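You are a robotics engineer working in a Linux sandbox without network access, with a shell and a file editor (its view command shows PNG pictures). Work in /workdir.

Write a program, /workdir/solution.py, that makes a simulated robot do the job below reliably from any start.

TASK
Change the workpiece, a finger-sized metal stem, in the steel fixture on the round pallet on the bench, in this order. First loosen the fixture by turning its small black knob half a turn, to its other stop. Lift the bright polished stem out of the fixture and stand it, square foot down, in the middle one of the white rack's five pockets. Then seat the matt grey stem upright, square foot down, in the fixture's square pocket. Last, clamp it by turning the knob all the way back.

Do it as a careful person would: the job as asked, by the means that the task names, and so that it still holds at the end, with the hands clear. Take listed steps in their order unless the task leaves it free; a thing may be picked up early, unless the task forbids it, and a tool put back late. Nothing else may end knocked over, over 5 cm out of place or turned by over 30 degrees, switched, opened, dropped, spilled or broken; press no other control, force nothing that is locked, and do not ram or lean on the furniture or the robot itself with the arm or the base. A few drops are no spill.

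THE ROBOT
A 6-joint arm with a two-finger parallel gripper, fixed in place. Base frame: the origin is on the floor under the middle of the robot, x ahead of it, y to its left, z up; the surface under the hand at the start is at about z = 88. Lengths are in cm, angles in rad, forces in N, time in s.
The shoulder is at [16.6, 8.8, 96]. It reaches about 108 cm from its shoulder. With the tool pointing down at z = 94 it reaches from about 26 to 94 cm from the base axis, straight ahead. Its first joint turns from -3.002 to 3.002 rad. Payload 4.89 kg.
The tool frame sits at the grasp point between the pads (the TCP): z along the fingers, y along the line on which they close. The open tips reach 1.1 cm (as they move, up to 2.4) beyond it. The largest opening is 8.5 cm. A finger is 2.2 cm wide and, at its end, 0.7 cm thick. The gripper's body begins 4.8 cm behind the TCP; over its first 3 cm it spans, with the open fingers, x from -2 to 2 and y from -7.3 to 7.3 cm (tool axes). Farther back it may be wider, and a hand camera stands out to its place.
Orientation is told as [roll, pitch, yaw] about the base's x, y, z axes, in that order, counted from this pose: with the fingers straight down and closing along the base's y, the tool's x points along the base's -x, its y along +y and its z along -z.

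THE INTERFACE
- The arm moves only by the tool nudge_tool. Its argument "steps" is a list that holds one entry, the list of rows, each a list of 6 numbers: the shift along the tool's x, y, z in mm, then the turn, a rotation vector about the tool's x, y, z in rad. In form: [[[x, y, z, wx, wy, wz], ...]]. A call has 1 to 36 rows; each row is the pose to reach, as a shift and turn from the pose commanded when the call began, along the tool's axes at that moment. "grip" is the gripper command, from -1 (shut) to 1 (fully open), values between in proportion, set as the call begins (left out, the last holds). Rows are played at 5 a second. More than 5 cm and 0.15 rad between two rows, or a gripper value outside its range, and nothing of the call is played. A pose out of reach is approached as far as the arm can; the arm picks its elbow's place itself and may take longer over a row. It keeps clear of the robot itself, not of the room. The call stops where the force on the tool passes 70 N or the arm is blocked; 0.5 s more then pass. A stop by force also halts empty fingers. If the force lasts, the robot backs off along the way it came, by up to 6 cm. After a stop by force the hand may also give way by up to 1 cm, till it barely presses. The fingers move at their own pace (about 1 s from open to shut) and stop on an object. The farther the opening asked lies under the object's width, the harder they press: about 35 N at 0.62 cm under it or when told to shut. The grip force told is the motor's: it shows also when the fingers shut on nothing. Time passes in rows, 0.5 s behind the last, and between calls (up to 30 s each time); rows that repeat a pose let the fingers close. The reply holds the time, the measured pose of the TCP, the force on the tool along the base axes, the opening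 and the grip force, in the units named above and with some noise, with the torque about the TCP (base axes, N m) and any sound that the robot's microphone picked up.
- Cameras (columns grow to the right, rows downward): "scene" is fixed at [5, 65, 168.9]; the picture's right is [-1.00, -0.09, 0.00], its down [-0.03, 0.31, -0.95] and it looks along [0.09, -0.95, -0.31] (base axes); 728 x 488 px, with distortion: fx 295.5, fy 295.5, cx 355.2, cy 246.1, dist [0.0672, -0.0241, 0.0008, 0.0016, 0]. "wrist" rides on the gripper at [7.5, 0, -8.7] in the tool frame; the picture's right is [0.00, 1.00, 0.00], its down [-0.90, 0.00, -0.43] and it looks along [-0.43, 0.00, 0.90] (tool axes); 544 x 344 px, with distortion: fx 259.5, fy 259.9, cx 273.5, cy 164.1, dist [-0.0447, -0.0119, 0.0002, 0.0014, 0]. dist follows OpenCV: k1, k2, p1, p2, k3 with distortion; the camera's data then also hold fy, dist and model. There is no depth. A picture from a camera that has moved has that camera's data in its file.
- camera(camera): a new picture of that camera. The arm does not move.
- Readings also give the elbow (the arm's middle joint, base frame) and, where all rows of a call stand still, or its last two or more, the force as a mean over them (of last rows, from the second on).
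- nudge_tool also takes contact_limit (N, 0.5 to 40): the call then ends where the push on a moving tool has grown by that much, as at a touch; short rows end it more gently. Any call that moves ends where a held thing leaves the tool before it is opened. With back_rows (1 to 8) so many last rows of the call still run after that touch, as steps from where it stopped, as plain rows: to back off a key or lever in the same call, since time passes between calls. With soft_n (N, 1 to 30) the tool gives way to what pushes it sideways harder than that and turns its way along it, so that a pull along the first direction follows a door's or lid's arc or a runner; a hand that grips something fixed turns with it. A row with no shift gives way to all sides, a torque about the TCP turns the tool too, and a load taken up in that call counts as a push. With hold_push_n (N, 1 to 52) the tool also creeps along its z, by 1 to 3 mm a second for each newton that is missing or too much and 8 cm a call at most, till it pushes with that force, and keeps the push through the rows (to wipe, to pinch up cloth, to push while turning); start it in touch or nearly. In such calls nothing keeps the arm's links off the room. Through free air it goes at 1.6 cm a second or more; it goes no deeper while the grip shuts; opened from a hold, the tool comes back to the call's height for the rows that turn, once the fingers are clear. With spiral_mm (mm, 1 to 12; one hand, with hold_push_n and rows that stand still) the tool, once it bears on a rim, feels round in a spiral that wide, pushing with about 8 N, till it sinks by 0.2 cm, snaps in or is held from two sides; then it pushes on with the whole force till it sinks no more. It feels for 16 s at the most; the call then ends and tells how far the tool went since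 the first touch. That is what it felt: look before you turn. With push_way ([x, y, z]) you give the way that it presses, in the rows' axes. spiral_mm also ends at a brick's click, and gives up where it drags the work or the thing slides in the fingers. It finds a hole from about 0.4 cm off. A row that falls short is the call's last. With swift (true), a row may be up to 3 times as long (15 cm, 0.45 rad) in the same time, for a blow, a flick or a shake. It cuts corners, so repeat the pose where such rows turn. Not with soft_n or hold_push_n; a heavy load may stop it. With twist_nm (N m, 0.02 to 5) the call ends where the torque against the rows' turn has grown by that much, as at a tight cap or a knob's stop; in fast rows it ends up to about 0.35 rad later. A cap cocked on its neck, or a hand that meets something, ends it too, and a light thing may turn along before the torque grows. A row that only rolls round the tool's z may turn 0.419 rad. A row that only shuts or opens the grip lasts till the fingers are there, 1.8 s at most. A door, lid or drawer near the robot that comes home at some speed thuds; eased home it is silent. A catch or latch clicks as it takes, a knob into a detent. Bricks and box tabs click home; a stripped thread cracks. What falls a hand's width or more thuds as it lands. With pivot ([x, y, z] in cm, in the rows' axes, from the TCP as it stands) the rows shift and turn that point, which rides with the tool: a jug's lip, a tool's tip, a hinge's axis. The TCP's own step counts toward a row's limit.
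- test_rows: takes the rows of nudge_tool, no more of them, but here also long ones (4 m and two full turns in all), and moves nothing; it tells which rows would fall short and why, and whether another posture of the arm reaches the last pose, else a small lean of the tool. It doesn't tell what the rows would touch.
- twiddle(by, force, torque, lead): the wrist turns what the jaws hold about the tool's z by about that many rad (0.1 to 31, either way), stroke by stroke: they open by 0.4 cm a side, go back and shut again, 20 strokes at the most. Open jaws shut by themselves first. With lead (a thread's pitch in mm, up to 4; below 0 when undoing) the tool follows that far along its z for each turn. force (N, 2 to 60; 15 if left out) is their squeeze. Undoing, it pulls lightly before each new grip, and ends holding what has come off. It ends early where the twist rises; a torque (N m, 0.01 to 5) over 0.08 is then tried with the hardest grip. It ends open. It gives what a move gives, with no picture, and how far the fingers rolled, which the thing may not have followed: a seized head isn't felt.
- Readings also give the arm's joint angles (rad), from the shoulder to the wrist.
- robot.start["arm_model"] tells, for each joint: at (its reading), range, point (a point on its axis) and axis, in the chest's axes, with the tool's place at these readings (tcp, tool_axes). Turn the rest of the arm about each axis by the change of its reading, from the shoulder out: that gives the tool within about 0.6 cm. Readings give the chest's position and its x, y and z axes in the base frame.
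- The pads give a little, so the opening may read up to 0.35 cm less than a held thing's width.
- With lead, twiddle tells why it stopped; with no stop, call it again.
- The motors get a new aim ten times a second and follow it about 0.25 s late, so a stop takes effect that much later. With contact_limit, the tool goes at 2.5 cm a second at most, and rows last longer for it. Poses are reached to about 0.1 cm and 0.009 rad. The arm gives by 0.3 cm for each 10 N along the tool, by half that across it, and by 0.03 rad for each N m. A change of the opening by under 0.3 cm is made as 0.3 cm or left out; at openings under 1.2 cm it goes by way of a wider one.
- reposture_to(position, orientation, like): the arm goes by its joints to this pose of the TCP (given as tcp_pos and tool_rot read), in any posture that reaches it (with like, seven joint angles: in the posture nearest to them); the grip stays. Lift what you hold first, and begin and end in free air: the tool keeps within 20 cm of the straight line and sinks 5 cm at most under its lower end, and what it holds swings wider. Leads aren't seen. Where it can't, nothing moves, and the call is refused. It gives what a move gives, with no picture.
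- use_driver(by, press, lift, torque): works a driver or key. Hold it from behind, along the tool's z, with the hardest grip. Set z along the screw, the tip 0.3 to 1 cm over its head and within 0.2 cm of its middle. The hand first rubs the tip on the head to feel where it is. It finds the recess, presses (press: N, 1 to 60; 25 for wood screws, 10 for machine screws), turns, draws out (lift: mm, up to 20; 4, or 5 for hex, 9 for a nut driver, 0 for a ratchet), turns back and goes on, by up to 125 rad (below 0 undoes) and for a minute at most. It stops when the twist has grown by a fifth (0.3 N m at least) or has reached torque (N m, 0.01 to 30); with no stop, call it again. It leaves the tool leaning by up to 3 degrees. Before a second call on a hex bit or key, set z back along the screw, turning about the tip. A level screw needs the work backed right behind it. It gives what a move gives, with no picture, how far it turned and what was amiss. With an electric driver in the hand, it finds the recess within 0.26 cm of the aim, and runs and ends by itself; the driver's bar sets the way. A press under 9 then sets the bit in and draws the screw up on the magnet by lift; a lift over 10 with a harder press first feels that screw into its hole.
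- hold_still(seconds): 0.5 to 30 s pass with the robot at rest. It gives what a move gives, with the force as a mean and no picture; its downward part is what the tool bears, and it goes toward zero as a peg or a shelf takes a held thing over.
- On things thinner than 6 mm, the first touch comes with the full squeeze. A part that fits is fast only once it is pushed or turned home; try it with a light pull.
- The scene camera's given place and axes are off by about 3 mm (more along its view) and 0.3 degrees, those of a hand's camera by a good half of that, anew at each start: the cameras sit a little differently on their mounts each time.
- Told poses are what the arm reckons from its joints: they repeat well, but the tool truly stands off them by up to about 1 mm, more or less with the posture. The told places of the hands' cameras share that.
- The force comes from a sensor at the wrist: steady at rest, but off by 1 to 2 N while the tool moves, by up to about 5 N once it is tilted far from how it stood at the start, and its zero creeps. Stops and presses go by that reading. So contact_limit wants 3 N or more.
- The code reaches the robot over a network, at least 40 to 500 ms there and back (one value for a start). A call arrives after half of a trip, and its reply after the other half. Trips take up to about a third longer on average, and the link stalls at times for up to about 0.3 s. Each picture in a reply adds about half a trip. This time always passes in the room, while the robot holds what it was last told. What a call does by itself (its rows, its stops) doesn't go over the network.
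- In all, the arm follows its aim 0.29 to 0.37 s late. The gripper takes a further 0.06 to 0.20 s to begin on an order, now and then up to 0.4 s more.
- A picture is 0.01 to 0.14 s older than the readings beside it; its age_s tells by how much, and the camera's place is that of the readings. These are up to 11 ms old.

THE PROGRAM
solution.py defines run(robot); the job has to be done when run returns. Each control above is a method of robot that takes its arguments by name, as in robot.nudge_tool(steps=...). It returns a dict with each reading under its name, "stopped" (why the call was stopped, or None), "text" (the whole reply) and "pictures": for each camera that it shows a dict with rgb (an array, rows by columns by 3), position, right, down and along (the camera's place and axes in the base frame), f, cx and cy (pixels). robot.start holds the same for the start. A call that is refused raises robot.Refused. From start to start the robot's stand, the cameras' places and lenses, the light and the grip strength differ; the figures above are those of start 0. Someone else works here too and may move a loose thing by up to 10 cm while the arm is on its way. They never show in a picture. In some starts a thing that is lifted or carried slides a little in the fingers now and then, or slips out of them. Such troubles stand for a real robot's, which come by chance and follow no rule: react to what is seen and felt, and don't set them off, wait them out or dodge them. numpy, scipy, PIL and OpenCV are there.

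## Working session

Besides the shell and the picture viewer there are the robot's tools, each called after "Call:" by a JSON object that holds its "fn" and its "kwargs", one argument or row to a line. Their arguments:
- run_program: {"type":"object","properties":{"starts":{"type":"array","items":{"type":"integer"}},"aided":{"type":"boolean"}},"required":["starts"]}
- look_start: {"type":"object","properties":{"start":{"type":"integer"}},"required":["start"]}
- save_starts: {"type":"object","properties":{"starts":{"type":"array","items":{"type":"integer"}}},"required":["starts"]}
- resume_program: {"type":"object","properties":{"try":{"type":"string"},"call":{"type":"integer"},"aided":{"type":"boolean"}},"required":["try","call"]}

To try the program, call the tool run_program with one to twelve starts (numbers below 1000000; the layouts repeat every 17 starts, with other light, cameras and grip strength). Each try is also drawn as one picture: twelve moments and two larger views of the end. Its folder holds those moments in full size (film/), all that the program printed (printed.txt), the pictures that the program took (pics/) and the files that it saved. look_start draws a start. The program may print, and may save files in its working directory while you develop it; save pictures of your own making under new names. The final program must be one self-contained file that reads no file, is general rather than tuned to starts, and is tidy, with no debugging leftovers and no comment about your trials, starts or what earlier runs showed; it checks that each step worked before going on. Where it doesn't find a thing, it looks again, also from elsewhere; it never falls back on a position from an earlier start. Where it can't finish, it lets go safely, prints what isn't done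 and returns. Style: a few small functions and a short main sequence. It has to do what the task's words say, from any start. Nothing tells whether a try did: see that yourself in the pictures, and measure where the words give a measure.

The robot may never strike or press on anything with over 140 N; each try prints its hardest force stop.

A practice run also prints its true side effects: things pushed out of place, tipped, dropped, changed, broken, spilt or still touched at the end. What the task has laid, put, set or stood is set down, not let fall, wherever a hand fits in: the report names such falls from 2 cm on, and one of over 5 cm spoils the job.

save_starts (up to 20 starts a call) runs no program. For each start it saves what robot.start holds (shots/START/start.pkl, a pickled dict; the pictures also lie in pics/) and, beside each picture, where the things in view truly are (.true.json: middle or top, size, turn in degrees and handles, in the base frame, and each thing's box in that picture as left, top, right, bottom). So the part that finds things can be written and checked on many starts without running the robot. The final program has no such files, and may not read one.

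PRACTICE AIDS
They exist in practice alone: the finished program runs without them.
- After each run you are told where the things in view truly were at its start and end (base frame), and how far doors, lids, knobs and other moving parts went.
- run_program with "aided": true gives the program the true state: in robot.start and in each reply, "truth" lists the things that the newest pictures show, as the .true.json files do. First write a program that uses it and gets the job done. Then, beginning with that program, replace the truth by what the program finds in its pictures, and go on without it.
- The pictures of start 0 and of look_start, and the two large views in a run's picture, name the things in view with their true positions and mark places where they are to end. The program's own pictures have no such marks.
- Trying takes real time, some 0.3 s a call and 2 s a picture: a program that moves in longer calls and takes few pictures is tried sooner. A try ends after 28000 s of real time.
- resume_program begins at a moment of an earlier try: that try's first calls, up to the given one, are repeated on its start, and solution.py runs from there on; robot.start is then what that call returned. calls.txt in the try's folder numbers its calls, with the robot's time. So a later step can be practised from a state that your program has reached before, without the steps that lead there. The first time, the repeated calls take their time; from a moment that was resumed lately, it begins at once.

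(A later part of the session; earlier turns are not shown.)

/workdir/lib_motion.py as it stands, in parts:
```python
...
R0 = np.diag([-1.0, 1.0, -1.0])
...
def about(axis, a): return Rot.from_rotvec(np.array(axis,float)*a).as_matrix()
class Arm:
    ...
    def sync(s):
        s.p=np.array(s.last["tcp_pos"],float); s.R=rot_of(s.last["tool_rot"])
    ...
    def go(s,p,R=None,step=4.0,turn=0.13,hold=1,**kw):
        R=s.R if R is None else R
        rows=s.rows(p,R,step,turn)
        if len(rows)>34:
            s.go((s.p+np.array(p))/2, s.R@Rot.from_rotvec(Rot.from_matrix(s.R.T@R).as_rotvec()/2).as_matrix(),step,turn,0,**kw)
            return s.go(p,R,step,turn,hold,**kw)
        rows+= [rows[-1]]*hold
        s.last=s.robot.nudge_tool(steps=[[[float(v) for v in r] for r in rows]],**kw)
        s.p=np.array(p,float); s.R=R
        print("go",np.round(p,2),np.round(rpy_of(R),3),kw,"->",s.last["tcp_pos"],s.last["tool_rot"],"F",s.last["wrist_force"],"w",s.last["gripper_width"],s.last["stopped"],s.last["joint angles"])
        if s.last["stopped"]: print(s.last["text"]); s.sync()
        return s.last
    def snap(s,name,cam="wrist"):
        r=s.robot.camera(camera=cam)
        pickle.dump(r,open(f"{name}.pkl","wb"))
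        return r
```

Call:
{"fn": "run_program", "kwargs": {
  "starts": [1],
  "aided": true
}}

```text
start 1: the program ran to its end; ended at 30 s after 23 calls; force stops 0; side effects: none; picture: runs/003_start1/film.png
truly, at the start (base frame, cm): fixture knob middle [80.7, 1.6, 102.6], turned to -0.0 degrees (shut 0.0, open 180.0); bright stem middle [89.2, 1.7, 104.9], turned 90.0 degrees; finished rack third pocket top [58.5, 0.0, 88.8], turned -90.0 degrees; matt stem middle [68.4, -0.1, 92.6], turned -90.0 degrees; fixture pocket top [89.0, 1.6, 101.0], turned 90.0 degrees
truly, at the end (base frame, cm): fixture knob middle [80.7, 1.6, 102.6], turned to -0.0 degrees (shut 0.0, open 180.0); bright stem middle [89.2, 1.7, 104.9], turned 90.0 degrees; finished rack third pocket top [58.5, 0.0, 88.8], turned -90.0 degrees; matt stem middle [68.4, -0.1, 92.6], turned -90.0 degrees; fixture pocket top [89.0, 1.6, 101.0], turned 90.0 degrees; fixture pallet middle [85.0, 2.0, 96.6], turned 90.0 degrees; raw rack middle [68.5, 0.0, 89.2], turned -90.0 degrees; finished rack middle [58.5, 0.0, 89.2], turned -90.0 degrees; pin holder middle [62.0, 24.0, 89.4], turned -90.0 degrees; steel parts dish middle [93.0, -17.5, 90.1], turned -90.0 degrees; digital scale middle [65.3, -23.0, 88.9], turned -90.0 degrees; oil pad tin middle [83.0, -26.5, 89.1], turned -90.0 degrees; oil dauber middle [95.0, -29.2, 91.4], turned -90.0 degrees
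truly, parts that move: fixture knob turns from 0 (shut) to 180 (open) degrees: -0 at the start, -0 to -0 on the way, -0 at the end; digital scale tare button slides from 0 (shut) to 2 (open) mm: -0 at the start, -0 to -0 on the way, -0 at the end; fixture jaw slides from 0 (shut) to 5 (open) mm: 0.1 at the start, 0.1 to 0.1 on the way, 0.1 at the end
: [-0.278, -0.028, 0.0, 1.401, 1.37, 1.571, -0.278]
elbow: [5.01, 1.0, 138.51]
joints allow a turn about the tool's z of: [3.316, -2.793]
chest position: [0.0, 0.01, 95.98]
chest axes: [[1.0, -0.0001, 0.0], [0.0001, 1.0, 0.0], [0.0, 0.0, 1.0]]
dict_keys(['stopped', 'text', 't', 'tcp_pos', 'tool_rot', 'wrist_force', 'moment', 'gripper_width', 'grasp_force', 'joint angles', 'elbow', "joints allow a turn about the tool's z of", 'chest position', 'chest axes', 'truth', 'pictures']) dict_keys([])
go [ 62.   0. 104.] [0. 0. 0.] {} -> [61.98, 0.07, 104.0] [0.0, 0.002, 0.0] F [0.3, -0.2, 0.2] w 8.52 None [-0.241, 0.152, 0.0, 1.67, 1.82, 1.571, -0.241]
go [ 70.   0. 104.] [0. 0. 0.] {} -> [70.02, 0.06, 104.01] [0.0, 0.004, 0.0] F [-0.1, 0.1, -0.5] w 8.52 None [-0.209, 0.342, 0.0, 1.429, 1.768, 1.571, -0.209]
go [ 70.   0. 118.] [0. 0. 0.] {} -> [69.97, 0.05, 117.99] [0.0, 0.002, 0.0] F [0.0, 0.4, -0.4] w 8.52 None [-0.209, 0.332, 0.0, 1.084, 1.415, 1.571, -0.209]
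go [ 83.    1.6 114. ] [0. 0. 0.] {} -> [82.98, 1.65, 113.98] [0.0, 0.002, 0.0] F [-0.2, 0.0, -0.2] w 8.52 None [-0.154, 0.721, 0.0, 0.585, 1.304, 1.571, -0.154]
go [ 89.    1.6 113. ] [0. 0. 0.] {} -> [87.81, 1.62, 113.08] [-0.002, -0.007, 0.0] F [0.3, -0.2, -0.9] w 8.52 None [-0.145, 1.031, 0.0, 0.021, 1.059, 1.571, -0.145]
go [ 70.    1.6 118. ] [0. 0. 0.] {} -> [68.77, 1.63, 117.96] [-0.002, -0.009, 0.0] F [-0.3, 0.0, -0.6] w 8.52 None [-0.188, 0.293, 0.0, 1.14, 1.442, 1.571, -0.188]
go [ 70.    1.6 118. ] [0.    0.    1.571] {} -> [68.76, 1.56, 117.97] [-0.009, -0.002, 1.574] F [-0.3, -0.1, -0.4] w 8.52 None [-0.192, 0.293, 0.0, 1.14, 1.442, 1.567, -1.766]
go [ 85.    1.6 113. ] [0.    0.    1.571] {} -> [83.76, 1.62, 113.01] [-0.009, -0.002, 1.573] F [0.0, -0.2, -0.5] w 8.52 None [-0.154, 0.731, 0.0, 0.595, 1.333, 1.567, -1.726]
go [ 70.    1.6 118. ] [0.    0.    1.571] {} -> [68.72, 1.58, 117.96] [-0.011, -0.002, 1.573] F [0.0, -0.1, -0.3] w 8.52 None [-0.192, 0.291, 0.0, 1.143, 1.445, 1.567, -1.765]
go [ 70.    1.6 118. ] [0. 0. 0.] {} -> [68.78, 1.59, 117.93] [-0.002, -0.008, 0.001] F [0.1, -0.3, 0.1] w 8.52 None [-0.19, 0.293, 0.0, 1.14, 1.443, 1.571, -0.19]
go [ 70.    1.6 112. ] [ 0.  -0.7  0. ] {} -> [68.84, 1.61, 111.96] [0.002, -0.705, 0.0] F [-0.1, 0.9, -1.0] w 8.52 None [-0.255, 0.026, 0.0, 1.923, 2.637, 1.405, -0.195]
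go [ 76.    1.6 108. ] [ 0.  -0.7  0. ] {} -> [74.81, 1.64, 107.93] [-0.002, -0.706, 0.0] F [-0.1, 0.5, -1.7] w 8.52 None [-0.223, 0.206, 0.0, 1.831, 2.731, 1.428, -0.173]
```

```bash
cd /workdir; ls runs/003_start1 runs/003_start1/*/; head -c 2500 runs/003_start1/printed.txt; cat runs/003_start1/calls.txt | head -30; cat > mont.py <<'EOF'
import sys,pickle,cv2,numpy as np
out=sys.argv[1]; sc=float(sys.argv[2]); cols=int(sys.argv[3]); ims=[]
for f in sys.argv[4:]:
    if f.endswith('.pkl'):
        d=pickle.load(open(f,'rb')); im=list(d['pictures'].values())[0]['rgb'][:,:,::-1]
    else: im=cv2.imread(f)
    im=cv2.resize(im,None,fx=sc,fy=sc,interpolation=cv2.INTER_CUBIC)
    if ims: im=cv2.resize(im,ims[0].shape[1::-1])
    cv2.putText(im,f[-28:],(5,15),0,0.5,(0,255,255),1); ims.append(im)
while len(ims)%cols: ims.append(ims[0]*0)
cv2.imwrite(out,np.vstack([np.hstack(ims[i:i+cols]) for i in range(0,len(ims),cols)]))
EOF
cd runs/003_start1; python3 ../../mont.py ../../tmp/m1.png 1.6 2 $(find . -name 'a[0-3].pkl'|sort); python3 ../../mont.py ../../tmp/m2.png 1.6 2 $(find . -name 'a[4678].pkl'|sort)
```

```text
runs/003_start1:
a0.pkl
a1.pkl
a2.pkl
a3.pkl
a4.pkl
a5.pkl
a6.pkl
a7.pkl
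a8.pkl
calls.txt
film
film.png
pics
printed.txt
s8.pkl
solution.py

runs/003_start1/film/:
00_0s.png
01_5s.png
02_5s.png
03_11s.png
04_11s.png
05_18s.png
06_18s.png
07_26s.png
08_26s.png
09_30s.png
10_30s.png
11_30s.png

runs/003_start1/pics/:
000_scene.json
000_scene.png
000_wrist.json
000_wrist.png
002_wrist.json
002_wrist.png
005_wrist.json
005_wrist.png
007_wrist.json
007_wrist.png
009_wrist.json
009_wrist.png
012_wrist.json
012_wrist.png
014_wrist.json
014_wrist.png
019_wrist.json
019_wrist.png
024_wrist.json
024_wrist.png
026_wrist.json
026_wrist.png
027_scene.json
027_scene.png
{'fixture knob': {'name': 'fixture knob', 'centre': [80.7, 1.6, 102.6], 'handles': [[80.4, 1.6, 102.6]], 'moves': 'turns', 'axis': [-1.0, 0.0, 0.0], 'pivot': [81.0, 1.6, 102.6], 'now': -0.0, 'shut_open': [0.0, 180.0]}, 'bright stem': {'name': 'bright stem', 'centre': [89.2, 1.7, 104.9], 'size': [1.6, 2.1, 7.7], 'yaw': 90.0, 'tilt': 0, 'foot_top_z': [101.0, 108.7]}, 'finished rack third pocket': {'name': 'finished rack third pocket', 'top': [58.5, 0.0, 88.8], 'size': [1.7, 2.1], 'yaw': -90.0}, 'matt stem': {'name': 'matt stem', 'centre': [68.4, -0.1, 92.6], 'size': [1.6, 2.1, 7.7], 'yaw': -90.0, 'tilt': 0, 'foot_top_z': [88.8, 96.5]}, 'fixture pocket': {'name': 'fixture pocket', 'top': [89.0, 1.6, 101.0], 'size': [1.6, 2.0], 'yaw': 90.0}}
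go [ 55.   0. 122.] [0. 0. 0.] {} -> [55.04, -0.04, 121.97] [0.002, 0.002, 0.0] F [-0.2, 0.2, 0.3] w 8.52 None [-0.278, -0.028, 0.0, 1.401, 1.37, 1.571, -0.278]
t: 2.9
tcp_pos: [55.04, -0.04, 121.97]
tool_rot: [0.002, 0.002, 0.0]
wrist_force: [-0.2, 0.2, 0.3]
moment: [-0.04, 0.0, -0.01]
gripper_width: 8.52
grasp_force: 0.0
joint angles: [-0.278, -0.028, 0.0, 1.401, 1.37, 1.571, -0.278]
elbow: [5.01, 1.0, 138.51]
joints allow a turn about the tool's z of: [3.316, -2.793]
chest position: [0.0, 0.01, 95.98]
chest axes: [[1.0, -0.0001, 0.0], [0.0001, 1.0, 0.0], [0.0, 0.0, 1.0]]
dict_keys(['stopped', 'text', 't', 'tcp_pos', 'tool_rot', 'wrist_force', 'moment', 'gripper_width', 'grasp_force', 'joint angles', 'elbow', "joints allow a turn about the tool's z of", 'chest position', 'chest axes', 'truth', 'pictures']) dict_keys([])
go [ 62.   0. 104.] [0. 0. 0.] {} -> [61.98, 0.07, 104.0] [0.0, 0.002, 0.0] F [0.3, -0.2, 0.2] w 8.52 None [-0.241, 0.152, 0.0, 1.67, 1.82, 1.571, -0.241]
go [ 70.   0. 104.] [0. 0. 0.] {} -> [70.02, 0.06, 104.01] [0.0, 0.004, 0.0] F [-0.1, 0.1, -0.5] w 8.52 None [-0.209, 0.342, 0.0, 1.429, 1.768, 1.571, -0.209]
go [ 70.   0. 118.] [0. 0. 0.] {} -> [69.97, 0.05, 117.99] [0.0, 0.002, 0.0] F [0.0, 0.4, -0.4] w 8.52 None [-0.209, 0.332, 0.0, 1.084, 1.415, 1.571, -0.209]
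go [ 83.    1.6 114. ] [0. 0. 0.] {} -> [82.98, 1.65, 113.98] [0.0, 0.002, 0.0] F [-0.2, 0.0, -0.2] w 8.52 None [-0.154, 0.721, 0.0, 0.585, 1.304, 1.571, -0.154]
go [ 89.    1.6 113. ] [0. 0. 0.] {} -> [87.81, 1.62, 113.08] [-0.002, -0.007, 0.0] F [0.3, -0.2, -0.9] w 8.52 None [-0.145, 1.031, 0.0, 0.021, 1.059, 1.571, -0.145]
go [ 70.    1.6 118. ] [0. 0. 0.] {} -> [68.77, 1.63, 117.96] [-0.002, -0.009, 0.0] F [-0.3, 0.0, -0.6] w 8.52 None [-1 2.9 s nudge_tool
2 3.1 s camera
3 5.2 s nudge_tool
4 5.4 s camera
5 6.9 s nudge_tool
6 7.1 s camera
7 8.9 s nudge_tool
8 9.1 s camera
9 11.0 s nudge_tool
10 11.2 s camera
11 12.4 s nudge_tool
12 12.6 s camera
13 14.8 s nudge_tool
14 18.4 s nudge_tool
15 20.2 s nudge_tool
16 20.4 s camera
17 22.2 s nudge_tool
18 25.8 s nudge_tool
19 28.0 s nudge_tool
20 28.2 s camera
21 29.7 s nudge_tool
22 29.8 s camera
23 30.1 s camera
```

View /workdir/tmp/m1.png

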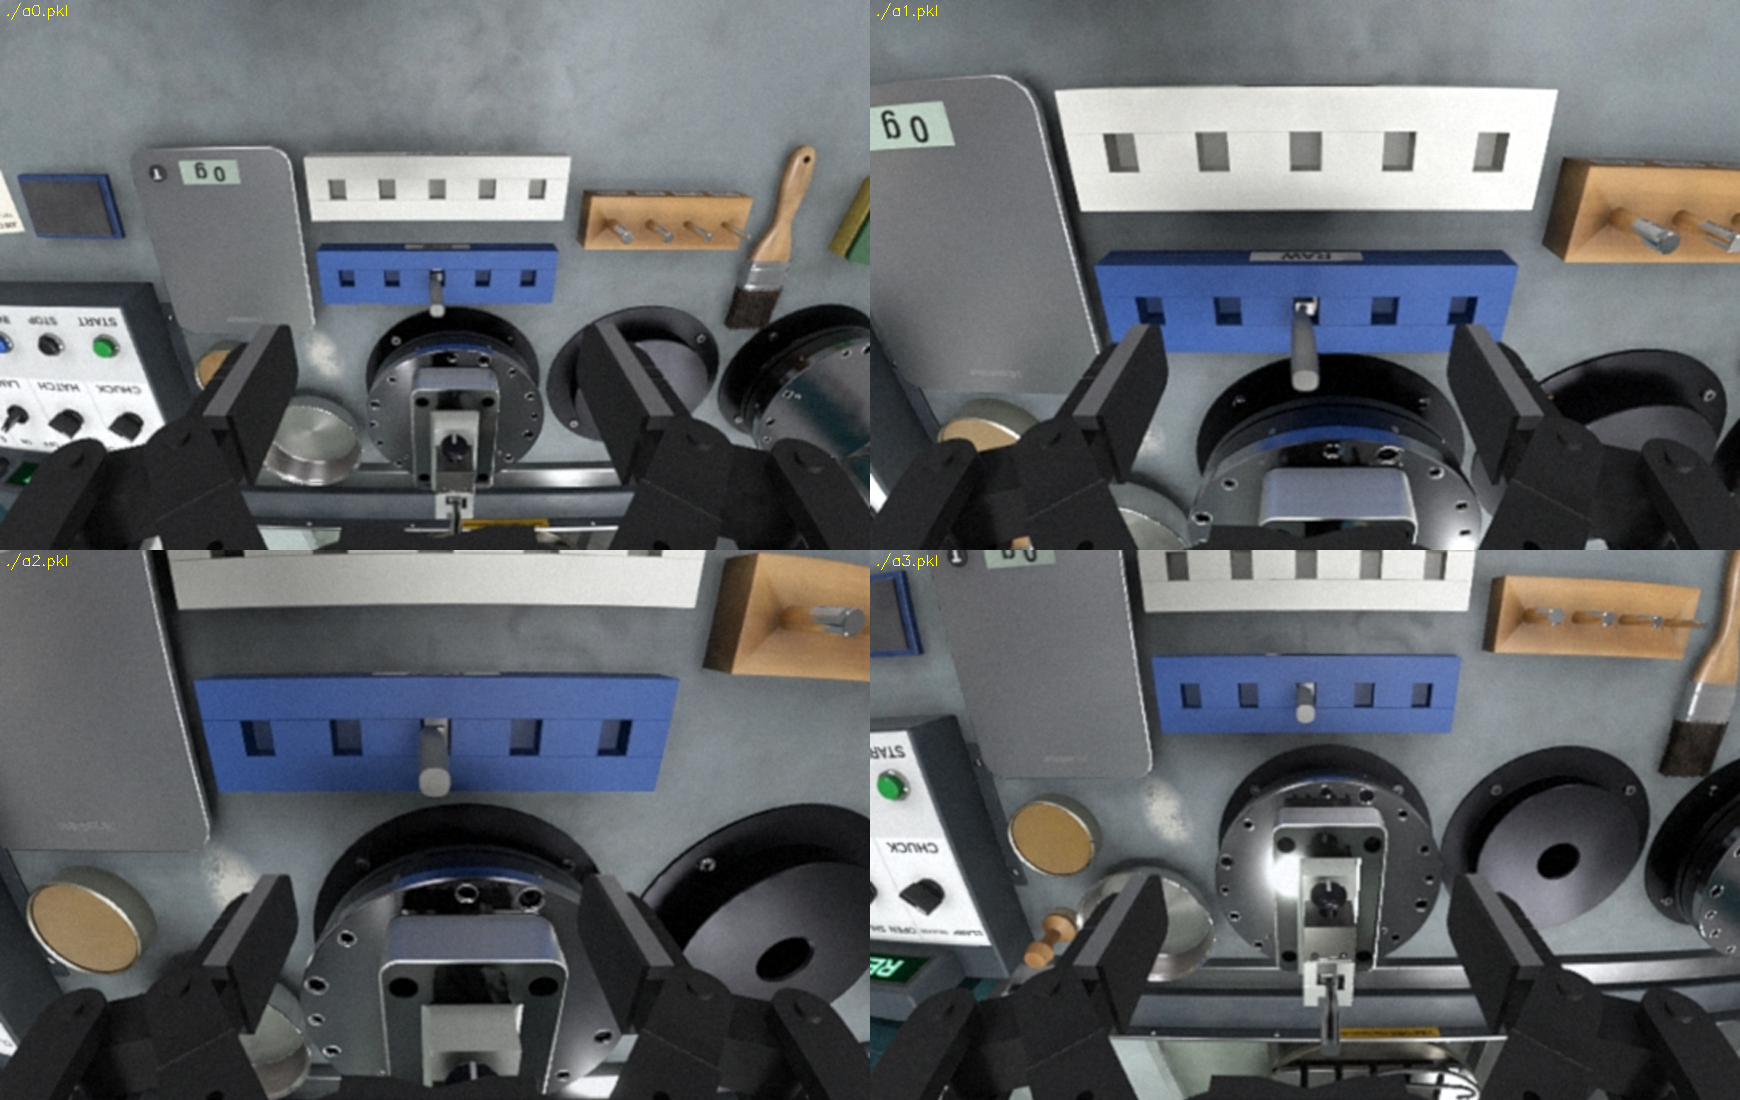

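View /workdir/tmp/m2.png

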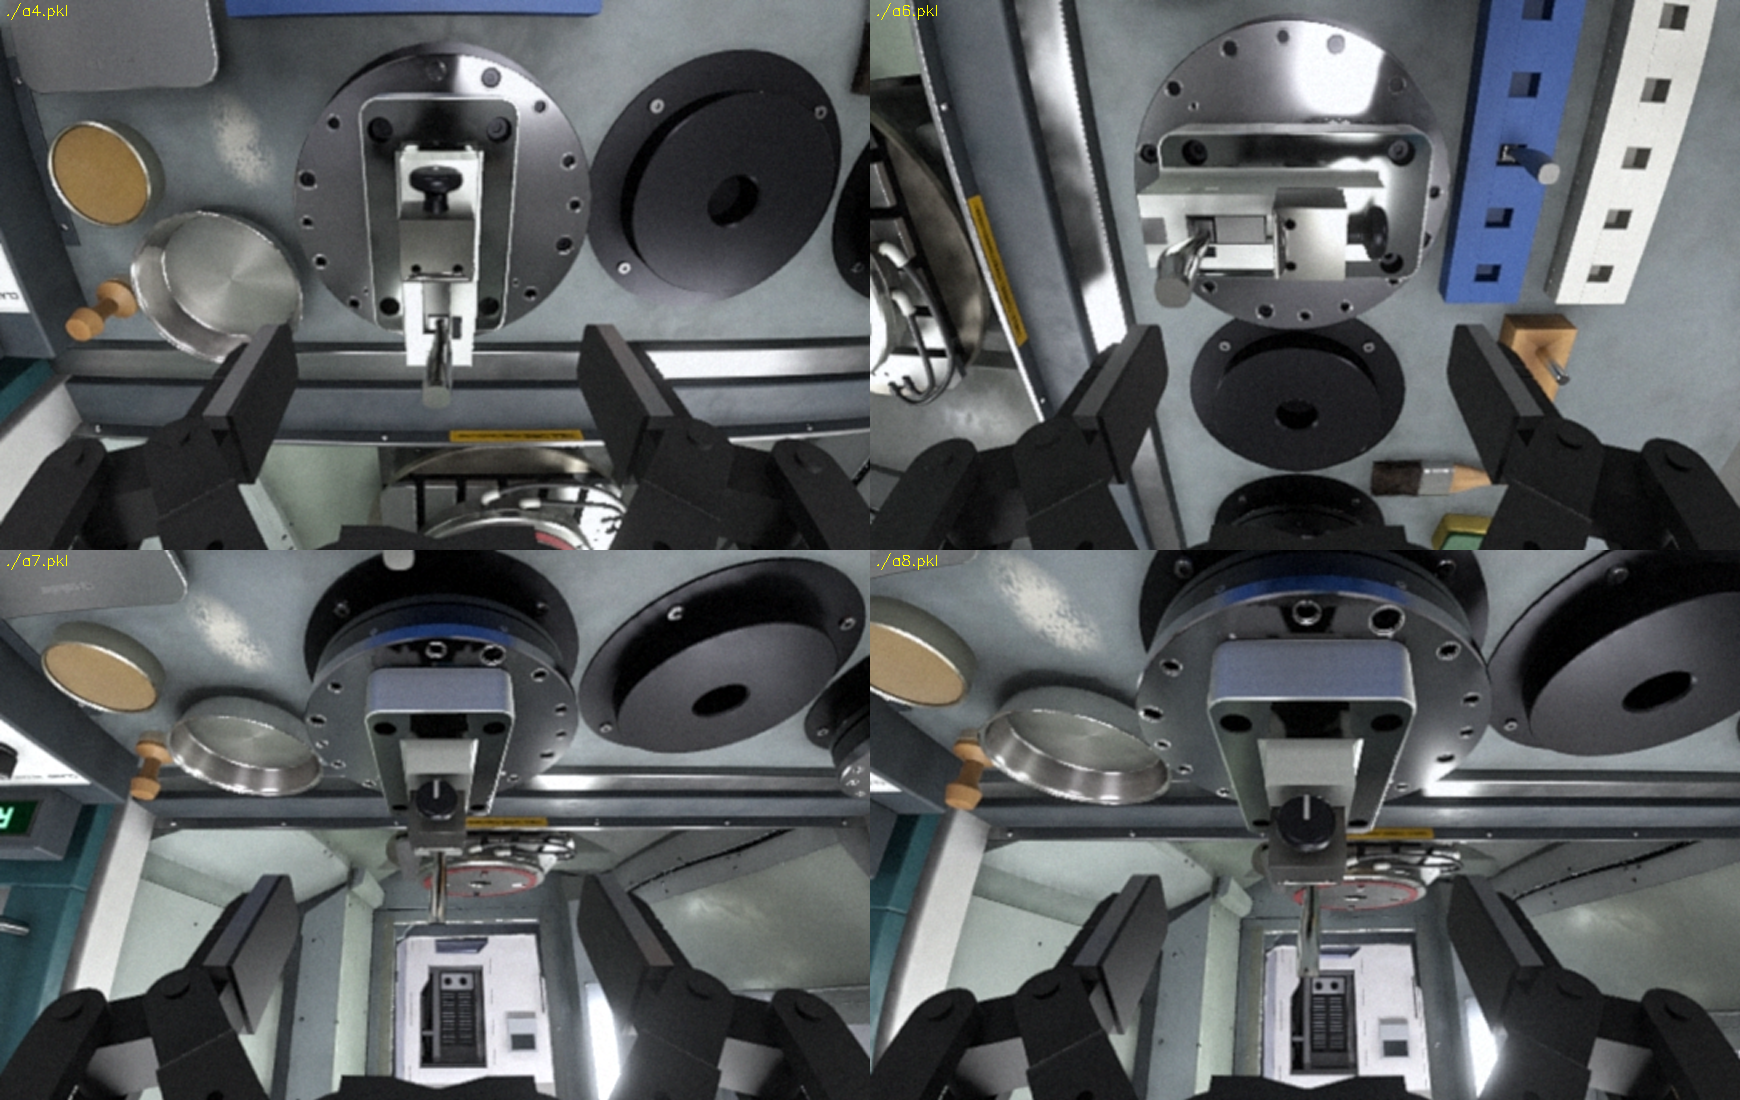

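```bash
cd /workdir; cat > crop.py <<'EOF'
import sys,pickle,cv2,numpy as np
# crop.py out size cols file:x:y:half ...
out=sys.argv[1]; S=int(sys.argv[2]); cols=int(sys.argv[3]); ims=[]
for a in sys.argv[4:]:
    f,x,y,h=a.split(':'); x,y,h=int(x),int(y),int(h)
    if f.endswith('.pkl'):
        d=pickle.load(open(f,'rb')); im=list(d['pictures'].values())[0]['rgb'][:,:,::-1]
    else: im=cv2.imread(f)
    im=cv2.copyMakeBorder(im,200,200,200,200,0)
    c=cv2.resize(im[200+y-h:200+y+h,200+x-h:200+x+h],(S,S),interpolation=cv2.INTER_CUBIC)
    cv2.putText(c,a[-30:],(5,15),0,0.5,(0,255,255),1); ims.append(c)
while len(ims)%cols: ims.append(ims[0]*0)
cv2.imwrite(out,np.vstack([np.hstack(ims[i:i+cols]) for i in range(0,len(ims),cols)]))
EOF
cd runs/003_start1; python3 ../../crop.py ../../tmp/c1.png 560 3 a4.pkl:273:170:90 a5.pkl:273:140:90 a6.pkl:250:150:95 a8.pkl:273:190:85 a1.pkl:273:205:50 a2.pkl:273:125:50
```

```text
(no output)
```

View /workdir/tmp/c1.png

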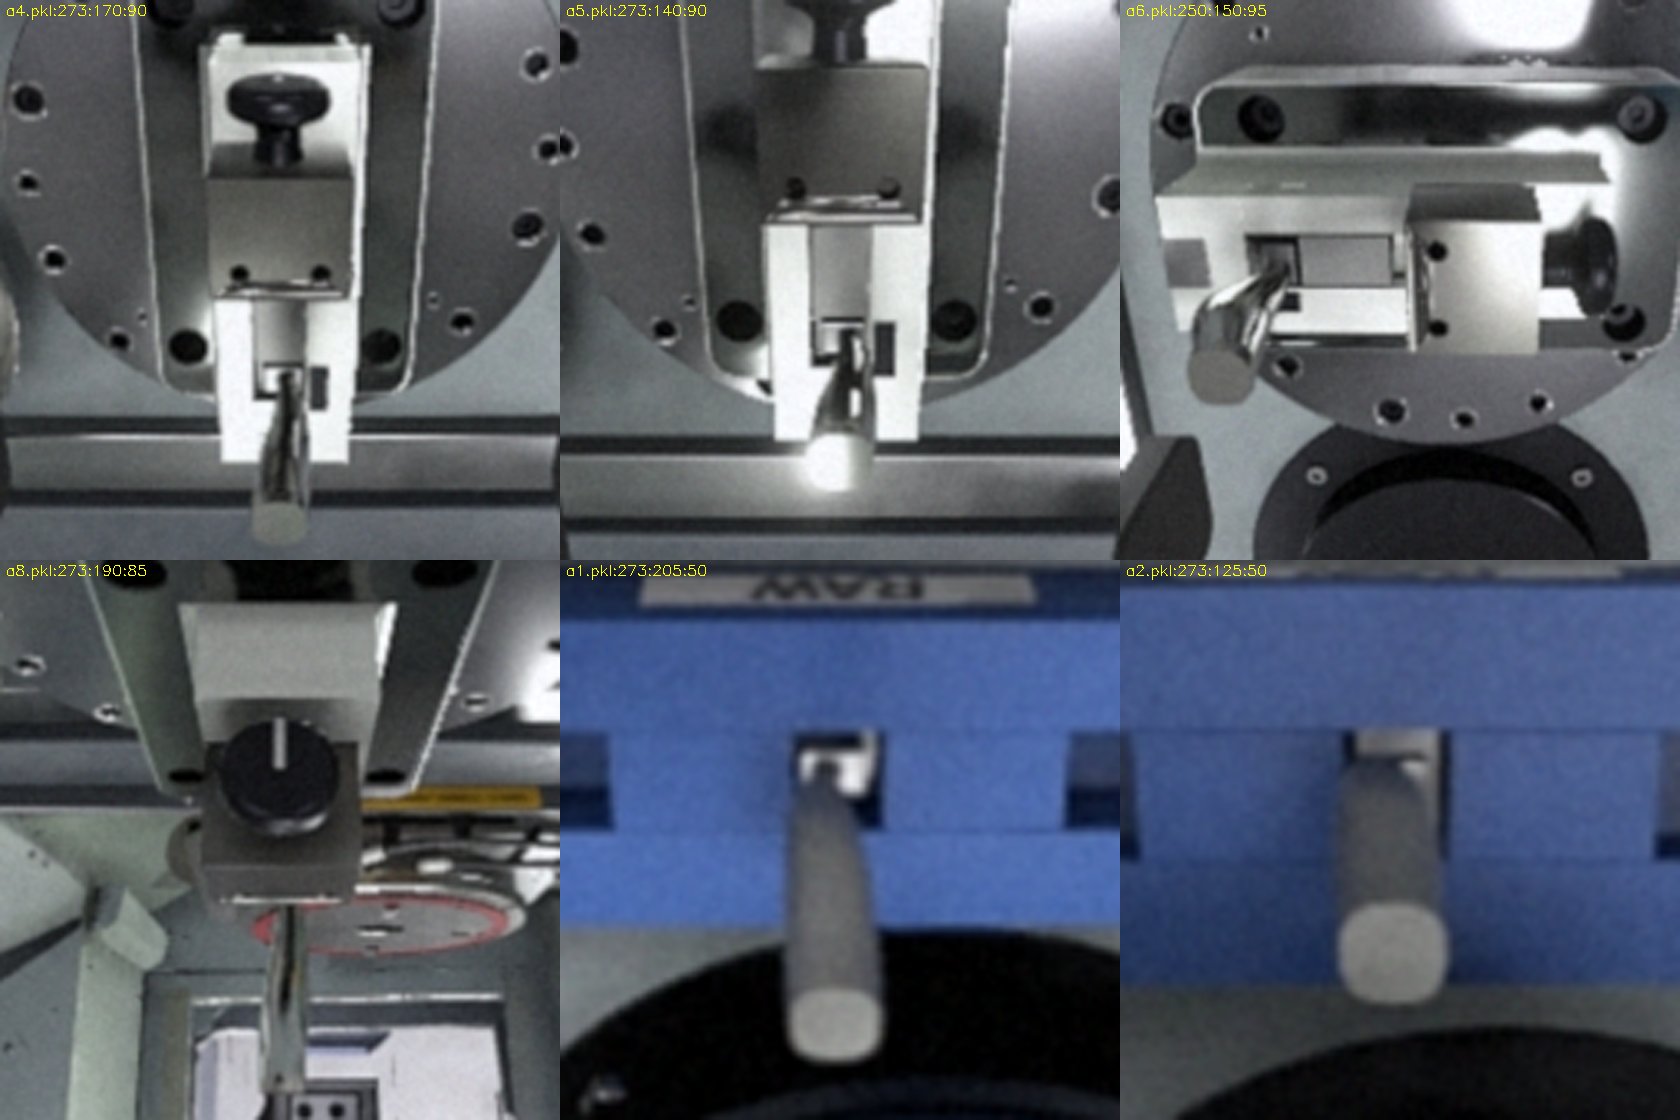

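View /workdir/runs/003_start1/film.png

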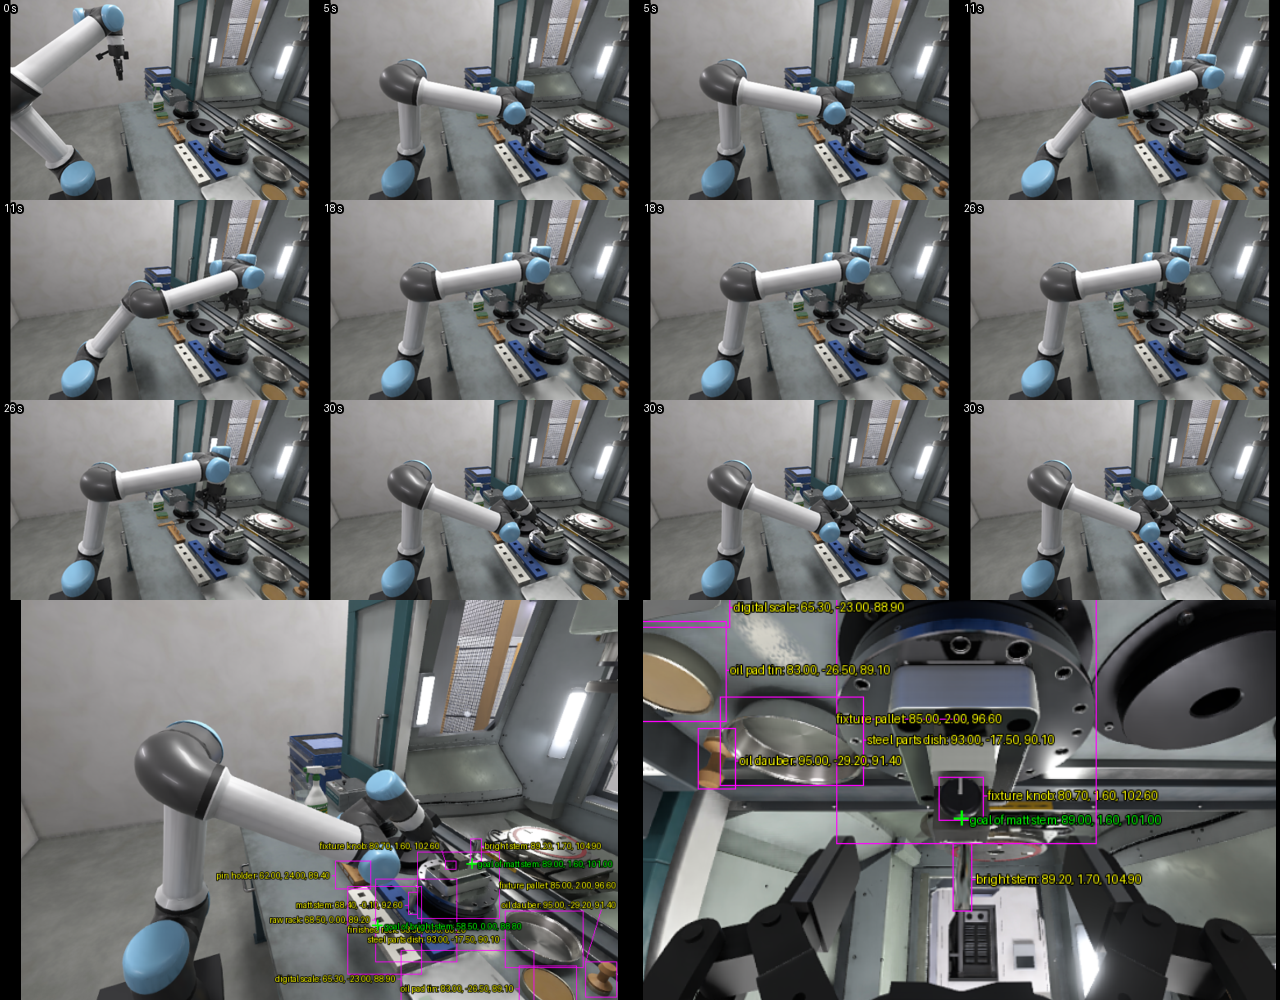

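```bash
cd /workdir; python3 - <<'EOF'
s=open('lib_motion.py').read()
s=s.replace('''s.p=np.array(p,float); s.R=R
''','''s.p=np.array(p,float); s.R=R
        if np.linalg.norm(s.p-s.last["tcp_pos"])>0.4 and not s.last["stopped"]: print("SHORT",s.last["text"]); s.sync()
''')
open('lib_motion.py','w').write(s)
EOF
cat lib_motion.py > solution.py; cat >> solution.py <<'EOF'
def look(a,name,target,dist,az,el):
    """camera at dist from target, seen from azimuth az (0 = from -x), elevation el; upside-down picture"""
    d=np.array([np.cos(el)*np.cos(az),np.cos(el)*np.sin(az),-np.sin(el)])
    pitch=-(np.pi/2-el-0.445)
    R=about([0,0,1],az)@about([0,1,0],pitch)@R0
    c=np.array(target)-dist*d
    p=c-R@np.array([7.5,0,-8.7])
    return p,R
def run(robot):
    a=Arm(robot)
    T={t["name"]:t for t in robot.start["truth"]}
    y=T["finished rack third pocket"]["top"][1]
    a.go([55,y,122],R0)
    a.snap("s0","scene")
    def v(name,*k):
        p,R=look(a,name,*k)
        a.go([a.p[0],a.p[1],max(a.p[2],116)])
        a.go([p[0],p[1],max(p[2],116)],R)
        a.go(p,R); a.snap(name)
    v("b0",[81,y+1.6,102],19,np.pi/2,0.6)
    v("b1",[81,y+1.6,102],19,-np.pi/2,0.6)
    v("b2",[88,y+1.6,104],19,np.pi/2*0.8,0.6)
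    v("b3",[68.4,y,92],17,np.pi/2,0.7)
    v("b4",[68.4,y,92],17,-np.pi/2,0.7)
    v("b5",[68.4,y,92],16,0,0.75)
    v("b6",[80.5,y+1.6,102.6],14,0,0.3)
    a.snap("s8","scene")
EOF
```

```text
(no output)
```

Call:
{"fn": "run_program", "kwargs": {
  "starts": [2],
  "aided": true
}}

```text
start 2: the program ran to its end; ended at 52 s after 31 calls; force stops 0; side effects: none; picture: runs/004_start2/film.png
truly, at the start (base frame, cm): fixture knob middle [80.7, 6.6, 102.6], turned to -0.0 degrees (shut 0.0, open 180.0); bright stem middle [89.2, 6.7, 104.9], turned 90.0 degrees; finished rack third pocket top [58.5, 5.0, 88.8], turned -90.0 degrees; matt stem middle [68.4, 4.9, 92.6], turned -90.0 degrees; fixture pocket top [89.0, 6.6, 101.0], turned 90.0 degrees
truly, at the end (base frame, cm): fixture knob middle [80.7, 6.6, 102.6], turned to -0.0 degrees (shut 0.0, open 180.0); bright stem middle [89.2, 6.7, 104.9], turned 90.0 degrees; finished rack third pocket top [58.5, 5.0, 88.8], turned -90.0 degrees; matt stem middle [68.4, 4.9, 92.6], turned -90.0 degrees; fixture pocket top [89.0, 6.6, 101.0], turned 90.0 degrees; fixture pallet middle [85.0, 7.0, 96.6], turned 90.0 degrees; raw rack middle [68.5, 5.0, 89.2], turned -90.0 degrees; finished rack middle [58.5, 5.0, 89.2], turned -90.0 degrees; gauge pin middle [62.0, 23.0, 91.8], turned -90.0 degrees; steel parts dish middle [93.0, -12.5, 90.1], turned -90.0 degrees; gauge pin middle [62.0, 27.0, 91.8], turned -90.0 degrees; pin holder middle [62.0, 29.0, 89.4], turned -90.0 degrees; digital scale middle [65.3, -18.0, 88.9], turned -90.0 degrees; oil pad tin middle [83.0, -21.5, 89.1], turned -90.0 degrees; oil dauber middle [95.0, -24.2, 91.4], turned -90.0 degrees
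truly, parts that move: fixture knob turns from 0 (shut) to 180 (open) degrees: -0 at the start, -0 to -0 on the way, -0 at the end; digital scale tare button slides from 0 (shut) to 2 (open) mm: -0 at the start, -0 to -0 on the way, -0 at the end; start button slides from 0 (shut) to 4 (open) mm: -0 at the start, -0 to -0 on the way, -0 at the end; chuck switch turns from 0 (shut) to 90 (open) degrees: 0 at the start, 0 to 0 on the way, 0 at the end; fixture jaw slides from 0 (shut) to 5 (open) mm: 0.1 at the start, 0.1 to 0.1 on the way, 0.1 at the end; right bench drawer slides from 0 (shut) to 360 (open) mm: 0 at the start, 0 to 0 on the way, 0 at the end
724]
go [ 86.51   2.01 116.  ] [ 0.    -0.526  1.257] {} -> [86.45, 2.0, 116.0] [-0.003, -0.523, 1.26] F [-1.7, 0.4, -1.1] w 8.51 None [-0.298, 0.716, 0.0, 0.63, 1.358, 1.047, -1.553]
go [ 86.51   2.01 110.97] [ 0.    -0.526  1.257] {} -> [86.46, 2.0, 110.96] [-0.002, -0.524, 1.259] F [-1.6, 0.5, -0.7] w 8.51 None [-0.298, 0.689, 0.0, 0.805, 1.504, 1.047, -1.553]
go [ 86.51   2.01 116.  ] [ 0.    -0.526  1.257] {} -> [86.5, 1.96, 116.01] [-0.004, -0.524, 1.259] F [-1.4, 0.1, -1.4] w 8.51 None [-0.298, 0.717, 0.0, 0.627, 1.356, 1.047, -1.552]
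go [ 68.4    2.42 116.  ] [ 0.    -0.426  1.571] {} -> [68.33, 2.38, 115.95] [-0.002, -0.426, 1.573] F [-1.1, 0.3, -0.7] w 8.51 None [-0.337, 0.293, 0.0, 1.206, 1.353, 1.171, -1.939]
go [68.4   2.42 98.13] [ 0.    -0.426  1.571] {} -> [68.38, 2.39, 98.09] [0.0, -0.426, 1.574] F [-1.5, 0.3, -0.2] w 8.51 None [-0.337, 0.36, 0.0, 1.581, 1.791, 1.171, -1.939]
go [ 68.4    2.42 116.  ] [ 0.    -0.426  1.571] {} -> [68.41, 2.43, 115.99] [-0.002, -0.424, 1.573] F [-1.5, 0.2, -0.6] w 8.51 None [-0.335, 0.297, 0.0, 1.201, 1.349, 1.171, -1.937]
go [ 68.4    7.58 116.  ] [-0.    -0.426 -1.571] {} -> [68.37, 7.62, 116.01] [0.002, -0.426, -1.567] F [1.1, -0.3, 0.4] w 8.51 None [0.066, 0.34, 0.0, 1.171, 1.485, 1.997, 1.641]
go [68.4   7.58 98.13] [-0.    -0.426 -1.571] {} -> [68.4, 7.51, 98.1] [0.002, -0.426, -1.567] F [0.6, 0.2, 1.1] w 8.51 None [0.065, 0.41, 0.0, 1.541, 1.925, 1.997, 1.637]
go [ 68.4    7.58 116.  ] [-0.    -0.426 -1.571] {} -> [68.39, 7.61, 116.04] [0.002, -0.426, -1.567] F [0.4, 0.0, 0.3] w 8.51 None [0.066, 0.34, 0.0, 1.171, 1.485, 1.995, 1.639]
go [ 66.86   5.   116.  ] [ 0.    -0.376  0.   ] {} -> [66.84, 4.94, 116.04] [0.0, -0.378, 0.0] F [0.8, 0.8, -0.6] w 8.51 None [-0.166, 0.047, 0.0, 1.614, 2.037, 1.51, -0.154]
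go [66.86  5.   97.57] [ 0.    -0.376  0.   ] {} -> [66.9, 4.97, 97.57] [0.0, -0.378, 0.0] F [0.6, 1.0, 0.2] w 8.51 None [-0.164, 0.194, 0.0, 1.951, 2.52, 1.51, -0.152]
go [ 66.86   5.   116.  ] [ 0.    -0.376  0.   ] {} -> [66.84, 5.0, 116.02] [0.0, -0.378, 0.0] F [1.0, 0.4, -1.1] w 8.51 None [-0.164, 0.047, 0.0, 1.614, 2.037, 1.51, -0.152]
go [ 78.61   6.6  116.  ] [ 0.    -0.826  0.   ] {} -> [78.57, 6.59, 116.0] [-0.005, -0.824, 0.002] F [0.2, 1.9, -1.7] w 8.51 None [-0.124, 0.225, 0.0, 1.663, 2.709, 1.482, -0.086]
go [ 78.61   6.6  106.35] [ 0.    -0.826  0.   ] {} -> [78.56, 6.6, 106.34] [-0.005, -0.825, 0.004] F [1.0, 2.1, -0.7] w 8.51 None [-0.124, 0.323, 0.0, 1.808, 2.953, 1.484, -0.086]
```

```bash
cd /workdir/runs/004_start2; python3 ../../crop.py ../../tmp/c1.png 520 3 b0.pkl:273:164:90 b1.pkl:273:164:90 b2.pkl:273:164:90 b3.pkl:273:174:65 b4.pkl:273:174:65 b5.pkl:273:174:65 b6.pkl:273:164:90 s0.pkl:364:244:240 s8.pkl:300:300:120
```

```text
(no output)
```

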